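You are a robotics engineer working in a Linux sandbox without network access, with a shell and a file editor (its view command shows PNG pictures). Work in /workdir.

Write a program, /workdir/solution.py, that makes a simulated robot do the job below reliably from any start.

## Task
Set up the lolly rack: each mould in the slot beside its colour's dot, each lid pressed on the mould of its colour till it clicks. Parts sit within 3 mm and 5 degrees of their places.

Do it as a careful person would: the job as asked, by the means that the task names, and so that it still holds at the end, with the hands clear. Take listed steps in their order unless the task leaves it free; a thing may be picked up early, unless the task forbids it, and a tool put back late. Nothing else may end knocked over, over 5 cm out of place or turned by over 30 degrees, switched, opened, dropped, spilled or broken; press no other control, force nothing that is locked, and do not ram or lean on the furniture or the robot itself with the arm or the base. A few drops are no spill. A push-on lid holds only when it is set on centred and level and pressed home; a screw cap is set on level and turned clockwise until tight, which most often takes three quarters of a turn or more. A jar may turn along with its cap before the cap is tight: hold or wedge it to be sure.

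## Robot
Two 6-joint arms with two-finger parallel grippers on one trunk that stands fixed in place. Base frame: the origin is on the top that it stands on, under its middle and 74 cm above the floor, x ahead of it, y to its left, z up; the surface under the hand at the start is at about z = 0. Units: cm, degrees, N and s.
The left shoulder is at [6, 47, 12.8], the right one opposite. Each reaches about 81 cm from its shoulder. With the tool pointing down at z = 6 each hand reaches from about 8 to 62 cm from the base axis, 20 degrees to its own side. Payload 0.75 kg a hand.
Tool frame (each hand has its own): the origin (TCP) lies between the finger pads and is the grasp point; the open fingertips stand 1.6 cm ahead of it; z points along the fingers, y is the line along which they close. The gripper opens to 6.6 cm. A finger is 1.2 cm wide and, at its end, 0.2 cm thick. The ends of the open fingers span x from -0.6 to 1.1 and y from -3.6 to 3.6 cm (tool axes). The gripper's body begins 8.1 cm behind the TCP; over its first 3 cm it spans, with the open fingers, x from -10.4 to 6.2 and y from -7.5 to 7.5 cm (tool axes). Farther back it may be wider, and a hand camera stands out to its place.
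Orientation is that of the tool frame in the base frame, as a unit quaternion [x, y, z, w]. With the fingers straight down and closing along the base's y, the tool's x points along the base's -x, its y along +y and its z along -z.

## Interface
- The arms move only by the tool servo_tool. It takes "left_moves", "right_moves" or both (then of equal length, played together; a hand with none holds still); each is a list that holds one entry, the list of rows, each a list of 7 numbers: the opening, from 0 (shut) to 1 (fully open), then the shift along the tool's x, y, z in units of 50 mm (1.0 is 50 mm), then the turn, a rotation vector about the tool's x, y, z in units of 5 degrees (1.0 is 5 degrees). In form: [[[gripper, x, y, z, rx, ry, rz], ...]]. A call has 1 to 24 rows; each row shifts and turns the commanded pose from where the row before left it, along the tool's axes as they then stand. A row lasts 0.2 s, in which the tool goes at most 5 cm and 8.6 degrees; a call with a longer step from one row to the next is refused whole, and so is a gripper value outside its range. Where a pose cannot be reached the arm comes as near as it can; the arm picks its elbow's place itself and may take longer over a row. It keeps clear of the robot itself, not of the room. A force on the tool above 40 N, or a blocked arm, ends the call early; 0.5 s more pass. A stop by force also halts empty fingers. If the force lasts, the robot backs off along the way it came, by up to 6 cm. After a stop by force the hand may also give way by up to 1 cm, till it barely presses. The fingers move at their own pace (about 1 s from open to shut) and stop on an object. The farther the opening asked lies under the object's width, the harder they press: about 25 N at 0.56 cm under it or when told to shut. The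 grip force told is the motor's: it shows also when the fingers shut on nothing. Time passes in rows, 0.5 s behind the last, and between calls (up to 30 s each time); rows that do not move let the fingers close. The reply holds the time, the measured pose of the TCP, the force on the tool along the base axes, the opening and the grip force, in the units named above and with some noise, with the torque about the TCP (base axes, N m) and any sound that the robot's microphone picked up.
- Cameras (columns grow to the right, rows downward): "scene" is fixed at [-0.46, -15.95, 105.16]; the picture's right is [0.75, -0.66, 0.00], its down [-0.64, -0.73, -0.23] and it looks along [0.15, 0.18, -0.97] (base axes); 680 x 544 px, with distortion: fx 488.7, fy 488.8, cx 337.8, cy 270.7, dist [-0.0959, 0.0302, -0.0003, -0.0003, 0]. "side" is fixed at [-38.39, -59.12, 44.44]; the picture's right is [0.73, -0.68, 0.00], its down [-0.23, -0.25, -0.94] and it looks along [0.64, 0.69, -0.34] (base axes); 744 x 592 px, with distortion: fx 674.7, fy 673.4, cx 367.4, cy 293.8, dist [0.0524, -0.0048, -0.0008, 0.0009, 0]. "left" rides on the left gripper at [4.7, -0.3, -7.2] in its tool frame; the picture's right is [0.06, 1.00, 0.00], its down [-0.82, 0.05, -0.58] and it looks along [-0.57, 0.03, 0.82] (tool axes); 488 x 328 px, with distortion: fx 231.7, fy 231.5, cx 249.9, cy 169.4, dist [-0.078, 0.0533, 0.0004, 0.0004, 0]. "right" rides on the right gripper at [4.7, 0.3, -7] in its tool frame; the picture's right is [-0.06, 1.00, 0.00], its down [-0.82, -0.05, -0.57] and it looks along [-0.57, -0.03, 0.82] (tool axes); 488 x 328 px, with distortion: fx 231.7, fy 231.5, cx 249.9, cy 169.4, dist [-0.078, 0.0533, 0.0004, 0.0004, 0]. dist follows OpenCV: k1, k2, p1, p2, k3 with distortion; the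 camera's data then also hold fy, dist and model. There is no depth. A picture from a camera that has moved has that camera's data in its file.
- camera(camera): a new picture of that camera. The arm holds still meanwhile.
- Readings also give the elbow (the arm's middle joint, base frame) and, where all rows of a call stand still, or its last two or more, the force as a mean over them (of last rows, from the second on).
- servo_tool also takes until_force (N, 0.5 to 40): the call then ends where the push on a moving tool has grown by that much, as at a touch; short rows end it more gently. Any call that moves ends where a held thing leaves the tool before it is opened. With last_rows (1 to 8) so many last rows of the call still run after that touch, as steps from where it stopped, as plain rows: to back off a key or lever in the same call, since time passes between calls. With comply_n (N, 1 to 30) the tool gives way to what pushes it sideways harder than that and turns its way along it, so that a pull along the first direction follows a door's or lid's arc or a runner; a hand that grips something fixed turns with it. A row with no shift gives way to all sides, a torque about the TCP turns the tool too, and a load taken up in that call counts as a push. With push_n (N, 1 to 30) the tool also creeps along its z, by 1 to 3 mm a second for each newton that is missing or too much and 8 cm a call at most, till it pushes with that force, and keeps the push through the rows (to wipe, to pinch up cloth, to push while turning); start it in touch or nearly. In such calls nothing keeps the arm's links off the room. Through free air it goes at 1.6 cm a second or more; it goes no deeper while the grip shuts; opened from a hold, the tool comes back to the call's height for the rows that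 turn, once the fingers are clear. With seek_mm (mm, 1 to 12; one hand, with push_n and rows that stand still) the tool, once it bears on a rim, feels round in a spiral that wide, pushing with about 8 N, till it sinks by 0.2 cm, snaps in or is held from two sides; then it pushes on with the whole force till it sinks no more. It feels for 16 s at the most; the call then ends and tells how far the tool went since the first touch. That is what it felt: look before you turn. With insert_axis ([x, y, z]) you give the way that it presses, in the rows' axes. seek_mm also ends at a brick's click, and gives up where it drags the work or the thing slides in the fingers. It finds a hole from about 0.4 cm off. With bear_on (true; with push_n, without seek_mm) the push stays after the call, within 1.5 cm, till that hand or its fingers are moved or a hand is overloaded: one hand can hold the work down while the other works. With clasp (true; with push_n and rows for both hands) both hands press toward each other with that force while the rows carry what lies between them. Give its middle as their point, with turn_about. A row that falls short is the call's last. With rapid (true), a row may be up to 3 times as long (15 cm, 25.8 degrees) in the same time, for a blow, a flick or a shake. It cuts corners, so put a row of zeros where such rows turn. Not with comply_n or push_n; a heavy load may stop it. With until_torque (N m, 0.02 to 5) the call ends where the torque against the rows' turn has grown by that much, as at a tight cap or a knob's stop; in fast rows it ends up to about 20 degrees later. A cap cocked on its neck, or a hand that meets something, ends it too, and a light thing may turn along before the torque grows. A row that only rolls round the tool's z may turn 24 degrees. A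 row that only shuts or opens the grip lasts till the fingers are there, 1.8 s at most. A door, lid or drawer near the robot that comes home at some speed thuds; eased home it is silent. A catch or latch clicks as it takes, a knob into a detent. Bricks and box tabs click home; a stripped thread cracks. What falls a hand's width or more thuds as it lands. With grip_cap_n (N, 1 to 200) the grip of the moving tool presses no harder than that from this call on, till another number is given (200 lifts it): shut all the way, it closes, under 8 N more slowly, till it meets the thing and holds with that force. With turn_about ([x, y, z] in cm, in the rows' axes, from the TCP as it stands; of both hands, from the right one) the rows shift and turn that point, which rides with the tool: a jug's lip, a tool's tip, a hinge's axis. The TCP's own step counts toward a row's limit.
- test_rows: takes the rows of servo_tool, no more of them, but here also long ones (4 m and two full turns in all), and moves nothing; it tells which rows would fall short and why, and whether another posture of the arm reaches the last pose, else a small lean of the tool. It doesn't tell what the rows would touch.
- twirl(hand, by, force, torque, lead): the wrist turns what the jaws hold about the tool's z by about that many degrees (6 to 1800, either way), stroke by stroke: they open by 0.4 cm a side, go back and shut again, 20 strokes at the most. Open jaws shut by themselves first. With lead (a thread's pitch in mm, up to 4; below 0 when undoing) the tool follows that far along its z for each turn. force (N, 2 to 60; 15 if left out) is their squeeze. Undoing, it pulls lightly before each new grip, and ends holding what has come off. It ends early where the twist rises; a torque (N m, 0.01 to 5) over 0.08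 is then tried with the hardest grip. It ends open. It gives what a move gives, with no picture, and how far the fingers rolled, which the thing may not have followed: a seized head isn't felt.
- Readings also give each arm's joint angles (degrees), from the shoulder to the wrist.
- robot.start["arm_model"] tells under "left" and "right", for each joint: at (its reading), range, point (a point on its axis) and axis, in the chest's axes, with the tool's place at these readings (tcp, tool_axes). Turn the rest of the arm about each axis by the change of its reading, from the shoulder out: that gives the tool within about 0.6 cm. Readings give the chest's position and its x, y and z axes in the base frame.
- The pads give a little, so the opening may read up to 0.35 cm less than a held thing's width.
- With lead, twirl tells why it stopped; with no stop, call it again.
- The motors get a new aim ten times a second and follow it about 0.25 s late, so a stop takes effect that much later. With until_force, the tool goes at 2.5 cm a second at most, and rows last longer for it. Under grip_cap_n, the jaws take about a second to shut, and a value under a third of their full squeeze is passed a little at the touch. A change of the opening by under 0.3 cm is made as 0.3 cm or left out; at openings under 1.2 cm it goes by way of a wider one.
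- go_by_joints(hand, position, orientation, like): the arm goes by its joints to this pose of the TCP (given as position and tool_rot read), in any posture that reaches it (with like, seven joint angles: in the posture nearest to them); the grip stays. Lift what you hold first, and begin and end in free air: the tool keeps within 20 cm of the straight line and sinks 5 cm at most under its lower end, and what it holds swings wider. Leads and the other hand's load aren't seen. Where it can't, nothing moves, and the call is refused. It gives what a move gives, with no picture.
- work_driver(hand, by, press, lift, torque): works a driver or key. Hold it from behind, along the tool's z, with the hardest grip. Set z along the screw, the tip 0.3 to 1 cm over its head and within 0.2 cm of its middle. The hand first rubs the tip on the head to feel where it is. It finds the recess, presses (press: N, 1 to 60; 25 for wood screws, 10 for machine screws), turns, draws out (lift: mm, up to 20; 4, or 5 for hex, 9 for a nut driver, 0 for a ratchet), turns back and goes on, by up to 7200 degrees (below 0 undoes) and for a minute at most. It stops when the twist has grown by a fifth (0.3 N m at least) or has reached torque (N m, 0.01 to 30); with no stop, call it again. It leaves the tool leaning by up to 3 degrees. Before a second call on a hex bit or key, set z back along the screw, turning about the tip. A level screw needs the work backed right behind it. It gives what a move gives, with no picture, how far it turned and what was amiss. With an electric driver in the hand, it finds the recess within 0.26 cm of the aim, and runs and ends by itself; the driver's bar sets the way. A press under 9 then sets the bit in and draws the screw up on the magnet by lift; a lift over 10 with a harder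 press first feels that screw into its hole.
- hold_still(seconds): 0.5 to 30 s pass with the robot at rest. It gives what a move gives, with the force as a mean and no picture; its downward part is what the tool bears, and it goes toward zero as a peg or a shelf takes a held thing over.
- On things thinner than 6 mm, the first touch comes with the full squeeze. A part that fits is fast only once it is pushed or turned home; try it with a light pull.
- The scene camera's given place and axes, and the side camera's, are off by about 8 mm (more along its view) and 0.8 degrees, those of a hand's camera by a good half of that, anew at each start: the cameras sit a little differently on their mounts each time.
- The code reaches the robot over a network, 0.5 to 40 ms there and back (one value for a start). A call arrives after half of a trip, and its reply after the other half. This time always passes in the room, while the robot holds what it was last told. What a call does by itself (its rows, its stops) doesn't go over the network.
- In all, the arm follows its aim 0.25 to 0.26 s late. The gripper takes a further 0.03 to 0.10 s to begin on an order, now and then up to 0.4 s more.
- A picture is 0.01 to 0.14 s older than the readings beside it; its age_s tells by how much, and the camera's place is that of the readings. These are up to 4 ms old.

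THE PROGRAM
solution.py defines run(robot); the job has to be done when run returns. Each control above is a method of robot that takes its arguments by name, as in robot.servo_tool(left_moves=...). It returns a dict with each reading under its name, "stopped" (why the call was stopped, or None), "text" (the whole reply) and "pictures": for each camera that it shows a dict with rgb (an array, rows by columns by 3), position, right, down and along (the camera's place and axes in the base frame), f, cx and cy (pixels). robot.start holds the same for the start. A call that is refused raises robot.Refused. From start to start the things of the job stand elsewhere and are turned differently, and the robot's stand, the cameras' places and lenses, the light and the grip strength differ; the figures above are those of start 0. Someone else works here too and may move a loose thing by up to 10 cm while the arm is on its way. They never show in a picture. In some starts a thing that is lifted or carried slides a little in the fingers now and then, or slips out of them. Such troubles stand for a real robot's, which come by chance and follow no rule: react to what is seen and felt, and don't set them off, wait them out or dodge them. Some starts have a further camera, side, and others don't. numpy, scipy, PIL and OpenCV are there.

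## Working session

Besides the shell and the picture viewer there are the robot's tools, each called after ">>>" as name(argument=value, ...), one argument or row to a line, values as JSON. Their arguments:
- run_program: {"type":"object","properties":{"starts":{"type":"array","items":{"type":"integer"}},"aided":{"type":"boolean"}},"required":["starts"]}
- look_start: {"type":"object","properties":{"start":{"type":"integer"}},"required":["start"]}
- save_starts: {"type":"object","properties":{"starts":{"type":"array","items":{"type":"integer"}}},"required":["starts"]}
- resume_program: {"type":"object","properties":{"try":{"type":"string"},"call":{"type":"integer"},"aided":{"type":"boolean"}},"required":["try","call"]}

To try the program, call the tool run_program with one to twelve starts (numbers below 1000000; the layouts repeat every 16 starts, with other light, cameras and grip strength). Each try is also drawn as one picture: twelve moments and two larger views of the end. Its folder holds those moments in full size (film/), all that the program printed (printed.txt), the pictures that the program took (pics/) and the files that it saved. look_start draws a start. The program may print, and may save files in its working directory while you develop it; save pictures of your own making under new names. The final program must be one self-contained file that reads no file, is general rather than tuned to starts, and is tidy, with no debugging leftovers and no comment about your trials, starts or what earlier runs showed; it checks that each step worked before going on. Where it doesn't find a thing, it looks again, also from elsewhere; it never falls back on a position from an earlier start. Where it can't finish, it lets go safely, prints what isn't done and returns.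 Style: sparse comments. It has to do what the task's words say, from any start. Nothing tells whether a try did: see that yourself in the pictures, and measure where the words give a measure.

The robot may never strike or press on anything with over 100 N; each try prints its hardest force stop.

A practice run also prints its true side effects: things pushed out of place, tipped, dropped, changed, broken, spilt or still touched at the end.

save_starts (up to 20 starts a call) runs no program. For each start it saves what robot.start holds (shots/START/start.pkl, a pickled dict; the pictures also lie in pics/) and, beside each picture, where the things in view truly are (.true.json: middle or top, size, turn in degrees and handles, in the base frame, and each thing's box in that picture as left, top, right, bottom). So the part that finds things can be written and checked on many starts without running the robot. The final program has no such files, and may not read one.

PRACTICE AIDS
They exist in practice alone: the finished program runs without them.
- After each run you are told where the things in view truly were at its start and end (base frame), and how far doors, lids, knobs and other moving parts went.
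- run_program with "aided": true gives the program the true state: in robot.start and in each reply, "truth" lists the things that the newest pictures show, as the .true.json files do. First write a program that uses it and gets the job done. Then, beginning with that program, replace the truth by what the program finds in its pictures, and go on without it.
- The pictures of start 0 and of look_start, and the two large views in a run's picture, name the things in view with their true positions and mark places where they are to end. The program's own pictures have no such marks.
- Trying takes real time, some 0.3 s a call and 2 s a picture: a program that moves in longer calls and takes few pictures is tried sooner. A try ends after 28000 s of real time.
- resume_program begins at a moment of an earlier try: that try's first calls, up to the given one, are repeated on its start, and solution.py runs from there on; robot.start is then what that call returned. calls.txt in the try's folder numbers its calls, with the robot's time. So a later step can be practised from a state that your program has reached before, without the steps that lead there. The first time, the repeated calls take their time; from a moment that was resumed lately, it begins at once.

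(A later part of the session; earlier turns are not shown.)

```bash
cd /workdir; cat src/vision.py src/calib.py
```

```text
from kin import *


# Pictures and the fitting of shapes to them.

TINTS = {"red": (0, 11, 17, 0.30, 0.50), "yellow": (47, 9, 13, 0.36, 0.56), "green": (132, 24, 36, 0.18, 0.36),
         "blue": (222, 14, 24, 0.25, 0.45), "wood": (27, 8, 12, 0.2, 0.32)}


def sample(image, uv, outside=None):
    uv = np.asarray(uv, np.float32)
    border = {"borderMode": cv2.BORDER_REPLICATE} if outside is None else {"borderValue": outside}
    if uv.ndim == 2:
        return sample(image, uv[None], outside)[0] if len(uv) else np.zeros(0)
    return cv2.remap(image, uv[..., 0], uv[..., 1], cv2.INTER_LINEAR, **border)


def fill(mask, outlines, grow=0):
    """Paints the convex hulls of sets of pixels."""
    for uv in outlines:
        hull = cv2.convexHull(np.rint(np.clip(uv, -3000, 3000) * 4).astype(np.int32))
        cv2.fillConvexPoly(mask, hull, 1, shift=2)
        if grow:
            cv2.polylines(mask, [hull], True, 1, 2 * grow, shift=2)
    return mask


class View:
    """A white-balanced picture with its camera's lens and pose, and the boxes that may block the sight."""

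    def __init__(self, name, data):
        self.name = name
        rgb = np.asarray(data["rgb"])[:, :, :3].astype(np.float32)
        self.size = np.array(rgb.shape[1::-1])
        some = rgb[::4, ::4].reshape(-1, 3)
        grey = some[(some.max(1) > 45) & (some.max(1) < 245) & (np.ptp(some, axis=1) < 0.3 * some.max(1))]
        if len(grey) > 200:
            rgb /= np.median(grey / grey.mean(1, keepdims=True), axis=0) ** np.float32(0.7)
        self.rgb = rgb
        self.hue, self.saturation, self.value = cv2.split(cv2.cvtColor(cv2.GaussianBlur(rgb, (0, 0), 0.6), cv2.COLOR_RGB2HSV))
        self.light, self.white = np.log(self.value + 5), np.log(rgb.min(2) + 60)
        self.tints = {}
        self.f = np.array([data["f"], data.get("fy", data["f"])], float)
        self.c = np.array([data["cx"], data["cy"]], float)
        self.dist = np.array(data.get("dist", np.zeros(5)), float)
        u, _, vt = np.linalg.svd(np.array([data["right"], data["down"], data["along"]], float).T)
        self.T = self.given = pose(u @ vt, data["position"])
        self.blockers, self.glare = TABLE, False

    @property
    def eye(self):
        return self.T[:3, 3]

    def tint(self, colour, faint=False):
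        """How surely each pixel has that colour, from 0 to 1; with faint, a pale sheen of it counts too."""
        if colour not in self.tints:
            hue, near, far, pale, full = TINTS[colour]
            alike = ramp(np.abs((self.hue - hue + 180) % 360 - 180), far, near)
            sure = alike * ramp(self.saturation, pale, full) * ramp(self.saturation * self.value, 6, 13)
            self.tints[colour] = sure, 0.6 * sure + 0.4 * alike * ramp(self.saturation * self.value / (self.value + 15), 0.02, 0.16)
        return self.tints[colour][faint]

    def local(self, pts):
        return (pts - self.eye) @ self.T[:3, :3]

    def scale(self, point):
        """Pixels per cm there."""
        return self.f[0] / max(self.local(point)[2], 3)

    def project(self, pts):
        cam = self.local(pts)
        n = cam[..., :2] / np.maximum(cam[..., 2:], 0.3)
        x, y = n[..., 0], n[..., 1]
        k1, k2, p1, p2, k3 = self.dist
        r2 = np.minimum(x * x + y * y, 1.9)
        bent = n * (1 + r2 * (k1 + r2 * (k2 + r2 * k3)))[..., None]
        bent[..., 0] += 2 * p1 * x * y + p2 * (r2 + 2 * x * x)
        bent[..., 1] += 2 * p2 * x * y + p1 * (r2 + 2 * y * y)
        return bent * self.f + self.c

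    def ray(self, uv):
        K = np.array([[self.f[0], 0, self.c[0]], [0, self.f[1], self.c[1]], [0, 0, 1]])
        return unit(self.T[:3, :3] @ np.append(cv2.undistortPoints(np.array([[uv]], float), K, self.dist), 1))

    def on_plane(self, uv, z):
        d = self.ray(uv)
        return self.eye + d * (z - self.eye[2]) / min(d[2], -1e-3)

    def within(self, uv, border=3):
        return ((uv > border) & (uv < self.size - 1 - border)).all(-1)

    def shows(self, pts):
        return self.within(self.project(pts)) & (self.local(pts)[:, 2] > 1) & ~hidden(self.eye, pts, self.blockers)

    def mask(self, pieces, grow=0):
        ahead = [p for p in pieces if self.local(p)[:, 2].max() > 0.5]
        return fill(np.zeros(self.size[::-1], np.uint8), [self.project(p) for p in ahead], grow) > 0


def along_loop(view, loop, spacing):
    """Points along a closed line in space, their pixels and outward normals in the picture."""
    uv = view.project(loop)
    step = np.roll(uv, -1, 0) - uv
    length = np.minimum(norm(step), 600) + 1e-9
    ends = np.cumsum(length)
    s = np.arange(spacing / 2, ends[-1], spacing)
    i = np.searchsorted(ends, s)
    t = 1 - (ends[i] - s) / length[i]
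    far = np.maximum(view.local(loop)[:, 2], 0.3)
    t = t * far[i] / (t * far[i] + (1 - t) * np.roll(far, -1)[i])
    pts = loop[i] + t[:, None] * (np.roll(loop, -1, 0) - loop)[i]
    sense = np.sign(np.sum(uv[:, 0] * step[:, 1] - uv[:, 1] * step[:, 0]))
    return pts, view.project(pts), sense * unit(step[i, ::-1] * (1, -1))


def inside(polygon, uv):
    edge, to = np.roll(polygon, -1, 0) - polygon, uv[:, None] - polygon
    side = edge[:, 0] * to[..., 1] - edge[:, 1] * to[..., 0]
    return (side >= 0).all(1) | (side <= 0).all(1)


def hull_of(view, piece):
    return piece[cv2.convexHull(view.project(piece).astype(np.float32), returnPoints=False)[:, 0]]


def outline(view, pieces, spacing):
    """Points on the silhouette of a union of convex pieces."""
    loops = [hull_of(view, p) for p in pieces]
    hulls = [view.project(loop) for loop in loops]
    found = []
    for k, loop in enumerate(loops):
        pts, uv, normals = along_loop(view, loop, spacing)
        keep = np.ones(len(pts), bool)
        for hull in hulls[:k] + hulls[k + 1:]:
            keep &= ~inside(hull, uv + 2 * normals)
        found.append((pts[keep], uv[keep], normals[keep]))
    return [np.vstack(column) for column in zip(*found)]


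def find_edges(view, image, pts, uv, normals, reach, least):
    """Looks along each normal for where the image falls. Gives the points that have such an edge, the normals,
    the edges' distances in pixels, their weights, and how many points were looked at."""
    keep = view.shows(pts) & view.within(uv, reach / 2 + 3)
    pts, uv, normals = pts[keep], uv[keep], normals[keep]
    if not len(pts):
        return pts, normals, np.zeros(0), np.zeros(0), 0
    t = np.arange(-reach - 3, reach + 3.1, 0.5)
    across = uv[:, None] + t[None, :, None] * normals[:, None]
    total = np.cumsum(sample(image, across), axis=1)
    k = np.arange(6, len(t) - 6)
    fall = (total[:, k - 1] - total[:, k - 5] - total[:, k + 4] + total[:, k]) / 4
    best = np.argmax(fall * (1 - 0.35 * np.abs(t[k]) / reach), axis=1)
    rows = np.arange(len(pts))
    strength, best = fall[rows, best], best + 6
    near = sample(view.rgb, across)[rows[:, None], best[:, None] + np.arange(-5, 6)]
    change = near[:, 0] + near[:, 1] - near[:, -1] - near[:, -2]
    slope = np.maximum(np.einsum("ijk,ik->ij", near[:, :-2] - near[:, 2:], change), 0) ** 2
    distance = t[best] + slope @ np.arange(-2, 2.1, 0.5) / (slope.sum(1) + 1e-6)
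    good = strength > least
    return pts[good], normals[good], distance[good], np.minimum(strength[good] / (2.5 * least), 1), len(pts)


def rack_lines(view, T):
    """The rack top's edges with the normals pointing away from the white."""
    spacing = np.clip(0.5 * view.scale(T[:3, 3]), 2.5, 6)
    pts, uv, normals = along_loop(view, apply(T, ring(10.5, 6.5, 0)), spacing)
    side = ((view.project(pts - RACK_TOP * T[:3, 2]) - uv) * normals).sum(1)
    keep = (side < 0) | (side > 12)  # a side wall seen as a thin strip blurs the edge
    found = [(pts[keep], uv[keep], normals[keep])]
    for sx, sy in QUADRANTS:
        for loop, (x, y), share in ((ring(*SLOT_HALF, 0), SLOT, 1.0), (ring(DOT_RADIUS, DOT_RADIUS, 0, DOT_RADIUS), DOT, 0.5)):
            pts, uv, normals = along_loop(view, apply(T, loop + (sx * x, sy * y, 0)), spacing * share)
            found.append((pts, uv, -normals))
    return [np.vstack(column) for column in zip(*found)]


def creases(view, shape, T, spacing, reach):
    """The lines within a part seen from above, with the normals pointing to their dark side."""
    pts, uv, normals = along_loop(view, apply(T, MOUTH if shape is MOULD else RIM), spacing)
    if shape is MOULD:
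        inner, at, way = along_loop(view, apply(T, MOULD_FLOOR), spacing)
        keep, also, way = slice(None), inside(view.project(apply(T, MOUTH)), at + (reach + 2) * way), -way
    else:
        handle = hull_of(view, shape.at(T)[0])
        inner, at, way = along_loop(view, handle, spacing / 1.5)
        keep = ~inside(view.project(handle), uv)
        also = inside(view.project(apply(T, RIM)), at + (reach + 2) * way) & ((inner - T[:3, 3]) @ T[:3, 2] < 1.2)
    return [np.vstack([a[keep], b[also]]) for a, b in ((pts, inner), (uv, at), (-normals, way))]


def edges_of(view, shape, colour, T, reach):
    if shape is RACK:
        return find_edges(view, view.white, *rack_lines(view, T), reach, 0.05)
    if shape is LEAFLET:
        return find_edges(view, view.white, *along_loop(view, apply(T, PAGE), 6), reach, 0.15)
    spacing = np.clip((0.6 if shape is HOLDER else 0.25) * view.scale(T[:3, 3]), 2, 8 if shape is HOLDER else 5)
    pts, uv, normals = outline(view, shape.at(T), spacing)
    if shape is HOLDER or spacing < 2.5 or between(T[:3, 2], view.eye - T[:3, 3]) > 60:
        return find_edges(view, view.tint(colour, reach <= 5), pts, uv, normals, reach, 0.1)
    # Sides seen at a grazing angle mirror what lies beyond them.
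    height = (pts - T[:3, 3]) @ T[:3, 2] - (0 if shape is MOULD else 0.48)
    keep = (height > -0.05) | (between(T[:3, 2], view.eye - pts) > 28) | ((height < -2) & (not view.glare))
    found = [find_edges(view, view.tint(colour, reach <= 5), pts[keep], uv[keep], normals[keep], reach, 0.1)]
    if reach <= 8:
        found.append(find_edges(view, view.light, *creases(view, shape, T, spacing, reach), reach, 0.1 if shape is MOULD else 0.06))
    return [np.concatenate(column) for column in list(zip(*found))[:4]] + [sum(f[4] for f in found)]


class Fit:
    """Moves the pose T till the edges of its shape lie on those in the pictures. Holds the pose, what the
    pictures alone tell about it, and how many of its edges were found."""

    def __init__(self, views, shape, colour, T, prior, reaches=(10, 7, 5, 3, 2, 2), expected=None):
        expected, pull = T if expected is None else expected, np.linalg.inv(prior)
        for reach in reaches:
            rows, misses, weights, looked = [], [], [], 0
            for view in views:
                pts, normals, distance, weight, count = edges_of(view, shape, colour, T, reach)
                uv = view.project(pts)
                slope = np.stack([((view.project(pts + 0.01 * e) - uv) * normals).sum(1) / 0.01 for e in (X, Y, Z)], 1)
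                rows.append(np.hstack([slope, np.cross(pts - T[:3, 3], slope)]))
                misses.append(distance)
                weights.append(weight * min(1.0, 40 / max(len(pts), 1)))
                looked += count
            J, miss, weight = np.vstack(rows), np.concatenate(misses), np.concatenate(weights)
            step, back = np.zeros(6), offset(T, expected)
            for scale in (reach, reach / 2, reach / 4, reach / 4):
                w = weight / (1 + ((miss - J @ step) / scale) ** 2) / 0.5 ** 2
                self.information = J.T @ (J * w[:, None])
                step = np.linalg.solve(self.information + pull, J.T @ (w * miss) + pull @ back)
            T = nudged(T, step)
        self.T, self.matched = T, int((np.abs(miss - J @ step) < 1.0).sum())
        self.share = self.matched / max(looked, 1)


def slid(view, shape, colour, T, most):
    """T moved across the view, by up to so many cm, to where its lines best meet edges."""
    if shape is RACK:
        (pts, uv, normals), image, cap = rack_lines(view, T), view.white, 0.4
    else:
        (pts, uv, normals), image, cap = outline(view, shape.at(T), 3.0), view.tint(colour), 1.0
    scale = view.scale(T[:3, 3])
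    pixels = min(most * scale, 70)
    stride = max(1.5, pixels / 14)
    steps = np.arange(-pixels, pixels + 0.1, stride)
    shifts = np.stack(np.meshgrid(steps, steps), -1).reshape(-1, 2)
    keep = np.flatnonzero(view.shows(pts))
    keep = keep[::1 + len(keep) // 160]
    if len(keep) < 8:
        return T
    at, n = uv[keep] + shifts[:, None], normals[keep] * max(2.0, stride)
    score = (np.clip(sample(image, at - n) - sample(image, at + n), -cap / 2, cap) * view.within(at)).sum(1)
    return shifted(T, view.T[:3, :2] @ shifts[np.argmax(score * (1 - 0.15 * norm(shifts) / pixels))] / scale)


def reaches(view, T, within):
    """How far to look for edges in the rounds of a fit, in pixels, when the pose is known to within so many cm."""
    first = np.clip(within * view.scale(T[:3, 3]), 3, 16)
    return [int(r) for r in np.geomspace(first, 2, 6).round()]
from vision import *


class Calibration:
    """A Kalman filter over what the readings leave out: each arm's joint offsets and sag, each camera's
    mount, and the place of the rack, which serves as the target."""

    JOINTS = np.radians([0.6, 1.0, 1.2, 2.2, 2.5, 2.2, 1.0, 1.0, 0.8])
    MOUNT = np.r_[[0.3] * 3, np.radians([0.3] * 3)]
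    SCENE = np.r_[0.6, 0.6, 1.0, np.radians([0.6] * 3)]
    FIRST = {"left": 0, "right": 15, "scene": 30}
    TARGET = slice(36, 39)

    def __init__(self, start):
        self.arms = {h: Kinematics(start, h) for h in HANDS}
        self.mounts = {h: inv(tool_pose(start, h)) @ View(h, start["pictures"][h]).given for h in HANDS}
        self.x = np.zeros(39)
        self.P = np.diag(np.r_[self.JOINTS, self.MOUNT, self.JOINTS, self.MOUNT, self.SCENE, 1, 1, 1] ** 2)

    def rack(self, x=None):
        x, y, yaw = (self.x if x is None else x)[self.TARGET]
        return flat(x, y, math.degrees(yaw), RACK_TOP)

    def set_rack(self, T, within):
        self.x[self.TARGET] = T[0, 3], T[1, 3], math.radians(yaw_of(T))
        self.P[self.TARGET, :] = self.P[:, self.TARGET] = 0
        self.P[self.TARGET, self.TARGET] = np.diag([within, within, within / 15]) ** 2

    def let_rack_drift(self, by):
        self.P[self.TARGET, self.TARGET] += np.diag([by, by, by / 10]) ** 2

    def slack(self, hand, q, x):
        """True less read joint angles."""
        own = x[self.FIRST[hand]:][:9]
        return np.degrees(own[:6] + self.arms[hand].load(q) * (0, own[6], own[7], own[8], own[8], 0))

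    def true(self, hand, read, x=None):
        q = self.arms[hand].joints(read)
        return self.arms[hand].forward(q + self.slack(hand, q, self.x if x is None else x))

    def reading(self, hand, q):
        """The joint readings at which the arm truly has the posture q."""
        return q - self.slack(hand, q, self.x)

    def mount(self, hand, x=None):
        return nudged(self.mounts[hand], (self.x if x is None else x)[self.FIRST[hand] + 9:][:6])

    def camera(self, view, x=None):
        x = self.x if x is None else x
        if view.name == "scene":
            return nudged(view.given, x[30:36])
        return self.true(view.name, view.given @ inv(self.mounts[view.name]), x) @ self.mount(view.name, x)

    def expect(self, view):
        """Where the rack should appear in the view, the slopes of that pose, and its covariance."""
        def predict(x):
            return view.T @ inv(self.camera(view, x)) @ self.rack(x)
        H, now, first = np.zeros((6, len(self.x))), predict(self.x), self.FIRST[view.name]
        for i in [*range(first, first + (6 if view.name == "scene" else 15)), 36, 37, 38]:
            H[:, i] = offset(now, predict(self.x + 1e-4 * np.eye(len(self.x))[i])) / 1e-4
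        return now, H, H @ self.P @ H.T

    def see_rack(self, view, found):
        """Takes in a fit of the rack, unless it is too far from what is believed."""
        expected, H, S = self.expect(view)
        S = S + np.linalg.inv(found.information + np.linalg.inv(spread(5, 20))) + spread(0.1, 0.2)
        miss = offset(expected, found.T)
        if miss @ np.linalg.solve(S, miss) > 30:
            return False
        K = self.P @ H.T @ np.linalg.inv(S)
        self.x, self.P = self.x + K @ miss, self.P - K @ S @ K.T
        return True
```

```bash
cd /workdir; cat src/arm.py src/world.py
```

```text
from calib import *


class Link:
    """Calls the robot and keeps its latest readings."""

    def __init__(self, robot):
        self.robot = robot
        self.note(robot.start)

    def note(self, reply):
        self.reply, self.tools = reply, {h: tool_pose(reply, h) for h in HANDS}

    def call(self, name, **arguments):
        try:
            reply = getattr(self.robot, name)(**arguments)
        except self.robot.Refused as refusal:
            raise Trouble("%s was refused: %s" % (name, refusal)) from None
        if name != "camera":
            self.note(reply)
        return reply


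class Arm:
    """Moves one arm in terms of its true posture, making up for the sag and the friction of its joints."""

    GIVE = np.array([0.15, 0.17, 0.15, 0.45, 0.48, 0.5]) / 100  # degrees for each N cm on a joint
    SCATTER = np.array([0.05, 0.16, 0.12, 0.07, 0.07, 0.07])  # degrees by which a nudged joint misses

    def __init__(self, link, calibration, hand):
        self.link, self.calibration, self.hand = link, calibration, hand
        self.kin = calibration.arms[hand]
        self.command, self.synced = link.tools[hand], False
        self.opening = self.width
        self.part = self.grasp = self.grip = None
        self.heard, self.calibrated = "", False
        # For each joint, command less reading = lag . (direction, direction * load, load, 1).
        self.lag = np.array([(0.2, 0, 0, 0), (0.5, 0.55, -1.1, 0), (0.35, 0.15, -0.4, 0),
                             (0.25, 0, 0, 0), (0.33, 0, 0, 0), (0.35, 0, 0, 0)], float)
        self.doubt = np.array([np.diag([0.15, s, 2 * s, 0.15]) ** 2 for s in (0.01, 0.2, 0.15, 0.2, 0.2, 0.01)])

    @property
    def reply(self):
        return self.link.reply

    @property
    def width(self):
        return self.reply[self.hand + "_grip_width"]

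    @property
    def force(self):
        return np.array(self.reply.get(self.hand + "_mean force", self.reply[self.hand + "_ft_force"]))

    @property
    def T(self):
        return self.calibration.true(self.hand, self.link.tools[self.hand])

    @property
    def q(self):
        return self.kin.joints(self.T)

    def terms(self, q, direction):
        load = self.kin.load(q)
        return np.stack([direction, direction * np.abs(load), load, np.ones(6)], 1)

    def aim(self, q, direction=np.zeros(6), more=0.0):
        """The commanded pose that brings the arm to the true posture q, its joints turning in these directions."""
        q = self.calibration.reading(self.hand, q)
        return self.kin.forward(q + (self.lag * self.terms(q, direction)).sum(1) + more)

    def learn(self, command, direction, moved):
        read = self.kin.joints(self.link.tools[self.hand])
        terms, seen = self.terms(read, direction), self.kin.joints(command) - read
        for j in np.flatnonzero(moved & (np.abs(seen) < 4)):
            gain = self.doubt[j] @ terms[j] / (terms[j] @ self.doubt[j] @ terms[j] + 0.2 ** 2)
            self.lag[j] += gain * (seen[j] - self.lag[j] @ terms[j])
            self.doubt[j] -= 0.9 * np.outer(gain, terms[j] @ self.doubt[j])

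    def play(self, poses):
        """Sends commanded poses as rows."""
        steps = [self.command]
        for T in poses:
            far, turned = gap(steps[-1], T)
            steps += list(line(steps[-1], T, max(1, math.ceil(max(far / 4.8, turned / 8.3)))))
        for first in range(1, len(steps), 24):
            rows = []
            for T in steps[first:first + 24]:
                step = inv(self.command) @ T
                rows.append([min(1.0, max(0.0, self.opening / WIDEST)), *map(float, step[:3, 3] / 5),
                             *map(float, np.degrees(rotvec(step[:3, :3])) / 5)])
                self.command = T
            self.link.call("servo_tool", **{self.hand + "_moves": [rows]})
            self.heard += "".join(row for row in self.reply["text"].splitlines() if row.startswith("heard"))
            if self.reply["stopped"]:
                self.command, self.synced = self.aim(self.q), False
                raise Trouble("the %s arm was stopped: %s" % (self.hand, self.reply["stopped"]))

    def sync(self):
        """After a stop the robot's own command is unknown; an absolute move to where the hand is restores it."""
        if self.synced:
            return
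        T = self.aim(self.q)
        try:
            self.link.call("go_by_joints", hand=self.hand, position=T[:3, 3].tolist(), like=self.reply[self.hand + "_joint angles"],
                           orientation=Rotation.from_matrix(T[:3, :3]).as_quat().tolist())
        except Trouble:
            return
        self.command, self.synced = T, not self.reply["stopped"]

    def follow(self, path, pace=3.5, halt=True):
        """Goes through true postures, straight in the joints between them, by at most pace cm a row."""
        points, directions, last = [], [], self.q
        for q in path:
            far, turned = gap(self.kin.forward(last), self.kin.forward(q))
            count = max(1, math.ceil(max(far / pace, turned / (2 * pace), np.abs(q - last).max() / (2 * pace + 1))))
            rest = halt and q is not path[-1]
            points += [last + (q - last) * (i + 1) / count for i in range(count)] + [q] * rest
            directions += [np.clip((q - last) / count / 0.12, -1, 1)] * (count + rest)
            last = q
        commands = [self.aim(q, d) for q, d in zip(points, directions)]
        self.play(commands + [commands[-1], commands[-1], self.aim(last)])
        if self.synced and len(points) > 4:
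            steady = np.abs(np.sum(directions[-4:], 0)) > 3.9
            self.learn(commands[-1], directions[-1], steady & (np.abs(points[-1] - points[-5]) > 1.5))

    def straight(self, T, pace=1.0):
        far, turned = gap(self.T, T)
        path = self.kin.joints(line(self.T, T, max(1, math.ceil(max(far / pace, turned / (3 * pace))))))
        if self.kin.room(path).min() < -1 or np.abs(np.diff([self.q, *path], axis=0)).max() > 40:
            raise Trouble("the %s arm cannot go straight there" % self.hand)
        self.follow(list(path), 2 * pace, halt=False)

    def settle(self, T, within, point=np.zeros(3), along=Z):
        """Nudges as few joints as will do till that point of the tool is where T puts it.
        A miss along the given direction counts less."""
        tip, weights, more = pose(p=point), np.eye(6) / math.radians(12 * within), np.zeros((3, 6))
        weights[:3, :3] = (np.eye(3) - 0.75 * np.outer(along, along)) / within
        for _ in range(7):
            q, now = self.q, self.T @ tip
            miss = weights @ offset(now, T @ tip)
            slopes = weights @ np.array([offset(now, self.kin.forward(q + 0.1 * e) @ tip) / 0.1 for e in np.eye(6)]).T
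            risk = (norm(slopes.T) * self.SCATTER) ** 2 / 2
            steps = [np.linalg.lstsq(slopes * used, miss, rcond=None)[0] * used for used in itertools.product((0, 1), repeat=6)]
            step = min(steps, key=lambda s: norm(slopes @ s - miss) ** 2 + risk @ (s != 0) + 0.3 * s @ s)
            if norm(miss) < 1 or not step.any():
                return
            way = np.sign(step).astype(int)
            pulse = self.aim(q + step, way, more[way, range(6)])
            self.play([pulse, pulse, pulse, self.aim(q + step)])
            more[way, range(6)] += np.clip(0.8 * (q + step - self.q), -0.4, 0.4) * np.abs(way)

    def lean(self, T, point, newtons):
        """Holds the tool at T while that point of it pushes down with about this force."""
        q = self.kin.joints(T)
        bent = self.GIVE * self.kin.levers(q, point, -newtons * Z)
        self.play([self.aim(q, more=bent)] * 4)

    def set_jaws(self, opening):
        if abs(opening - self.opening) > 0.15:
            self.opening = opening
            self.play([self.command])
        return self.width

    def hold(self, part, grip):
        """Notes that the part sits at this pose in the tool frame, and which grasp is nearest to that."""
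        def unlike(grasp):
            far, turned = gap(grasp.T, inv(grip))
            return far + turned / 10
        self.part, self.grip, self.grasp, part.arm = part, grip, min(GRASPS[part.shape], key=unlike), self

    def let_go(self):
        if self.part.arm is self:
            self.part.arm = None
        self.part = self.grasp = self.grip = None
from arm import *


class Thing:
    def __init__(self, shape, colour=None):
        self.shape, self.colour = shape, colour
        self.T = self.arm = None
        self.home = False
        self.setbacks = self.unseen = self.misses = 0

    def __str__(self):
        return "%s %s" % (self.colour, self.shape.name)

    @property
    def middle(self):
        return apply(self.T, self.shape.middle)

    @property
    def boxes(self):
        return placed(self.T, self.shape.boxes)


class World:
    """Where the arms and the things are believed to be."""

    def __init__(self, robot):
        self.link, self.calibration = Link(robot), Calibration(robot.start)
        self.arms = {h: Arm(self.link, self.calibration, h) for h in HANDS}
        self.rack, self.holder, self.leaflet = Thing(RACK), Thing(HOLDER, "wood"), Thing(LEAFLET)
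        self.moulds, self.lids = ({c: Thing(shape, c) for c in COLOURS} for shape in (MOULD, LID))
        self.parts = [*self.moulds.values(), *self.lids.values()]
        self.dots = {}

    def seat(self, colour, rack=None):
        sx, sy = self.dots[colour]
        return (self.rack.T if rack is None else rack) @ pose(p=(sx * SLOT[0], sy * SLOT[1], COLLAR))

    def twin(self, part):
        return (self.lids if part.shape is MOULD else self.moulds)[part.colour]

    def things(self):
        """All whose place is known; what is held or home moves with its hand or the rack."""
        for part in self.parts:
            if part.arm:
                part.T = part.arm.T @ part.arm.grip
            elif part.home:
                part.T = self.seat(part.colour)
        return [t for t in (self.rack, self.holder, self.leaflet, *self.parts) if t.T is not None]

    def hand_boxes(self, arm, without=()):
        """The boxes of a hand and its load, in the tool frame."""
        if arm.part and arm.part not in without:
            return np.vstack([gripper(arm.width), placed(arm.grip, arm.part.shape.boxes)])
        return gripper(arm.width)

    def arm_boxes(self, arm, q, hand):
        upper, fore, tool, _ = arm.kin.frames(q)
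        return np.concatenate([placed(upper, UPPER_ARM), placed(fore, FOREARM), placed(tool, hand)], -3)

    def boxes(self, without=(), arms=()):
        """What stands about, and these arms as they are now."""
        return np.vstack([TABLE, TRUNK, *(t.boxes for t in self.things() if t not in without and not t.arm),
                          *(self.arm_boxes(arm, arm.q, self.hand_boxes(arm, without)) for arm in arms)])

    def gauge(self, arm, hand, around, most=4.0):
        """A function that tells how far the arm, with these boxes for its hand, keeps clear in given postures."""
        bases = np.vstack([a.kin.base for a in self.arms.values()])

        def free(q):
            boxes = self.arm_boxes(arm, q, hand)
            least = np.minimum(clearance(boxes, around, most), clearance(boxes[..., 2:, :, :], bases, most))
            camera = boxes[..., 2 + 2 * len(FINGER) + 2, :, :].reshape(-1, 4, 4)
            own = [separation(camera, boxes[..., k, :, :].reshape(-1, 4, 4)).reshape(least.shape) for k in (0, 1)]
            return np.minimum(least, 2 * np.minimum(*own))
        return free
```

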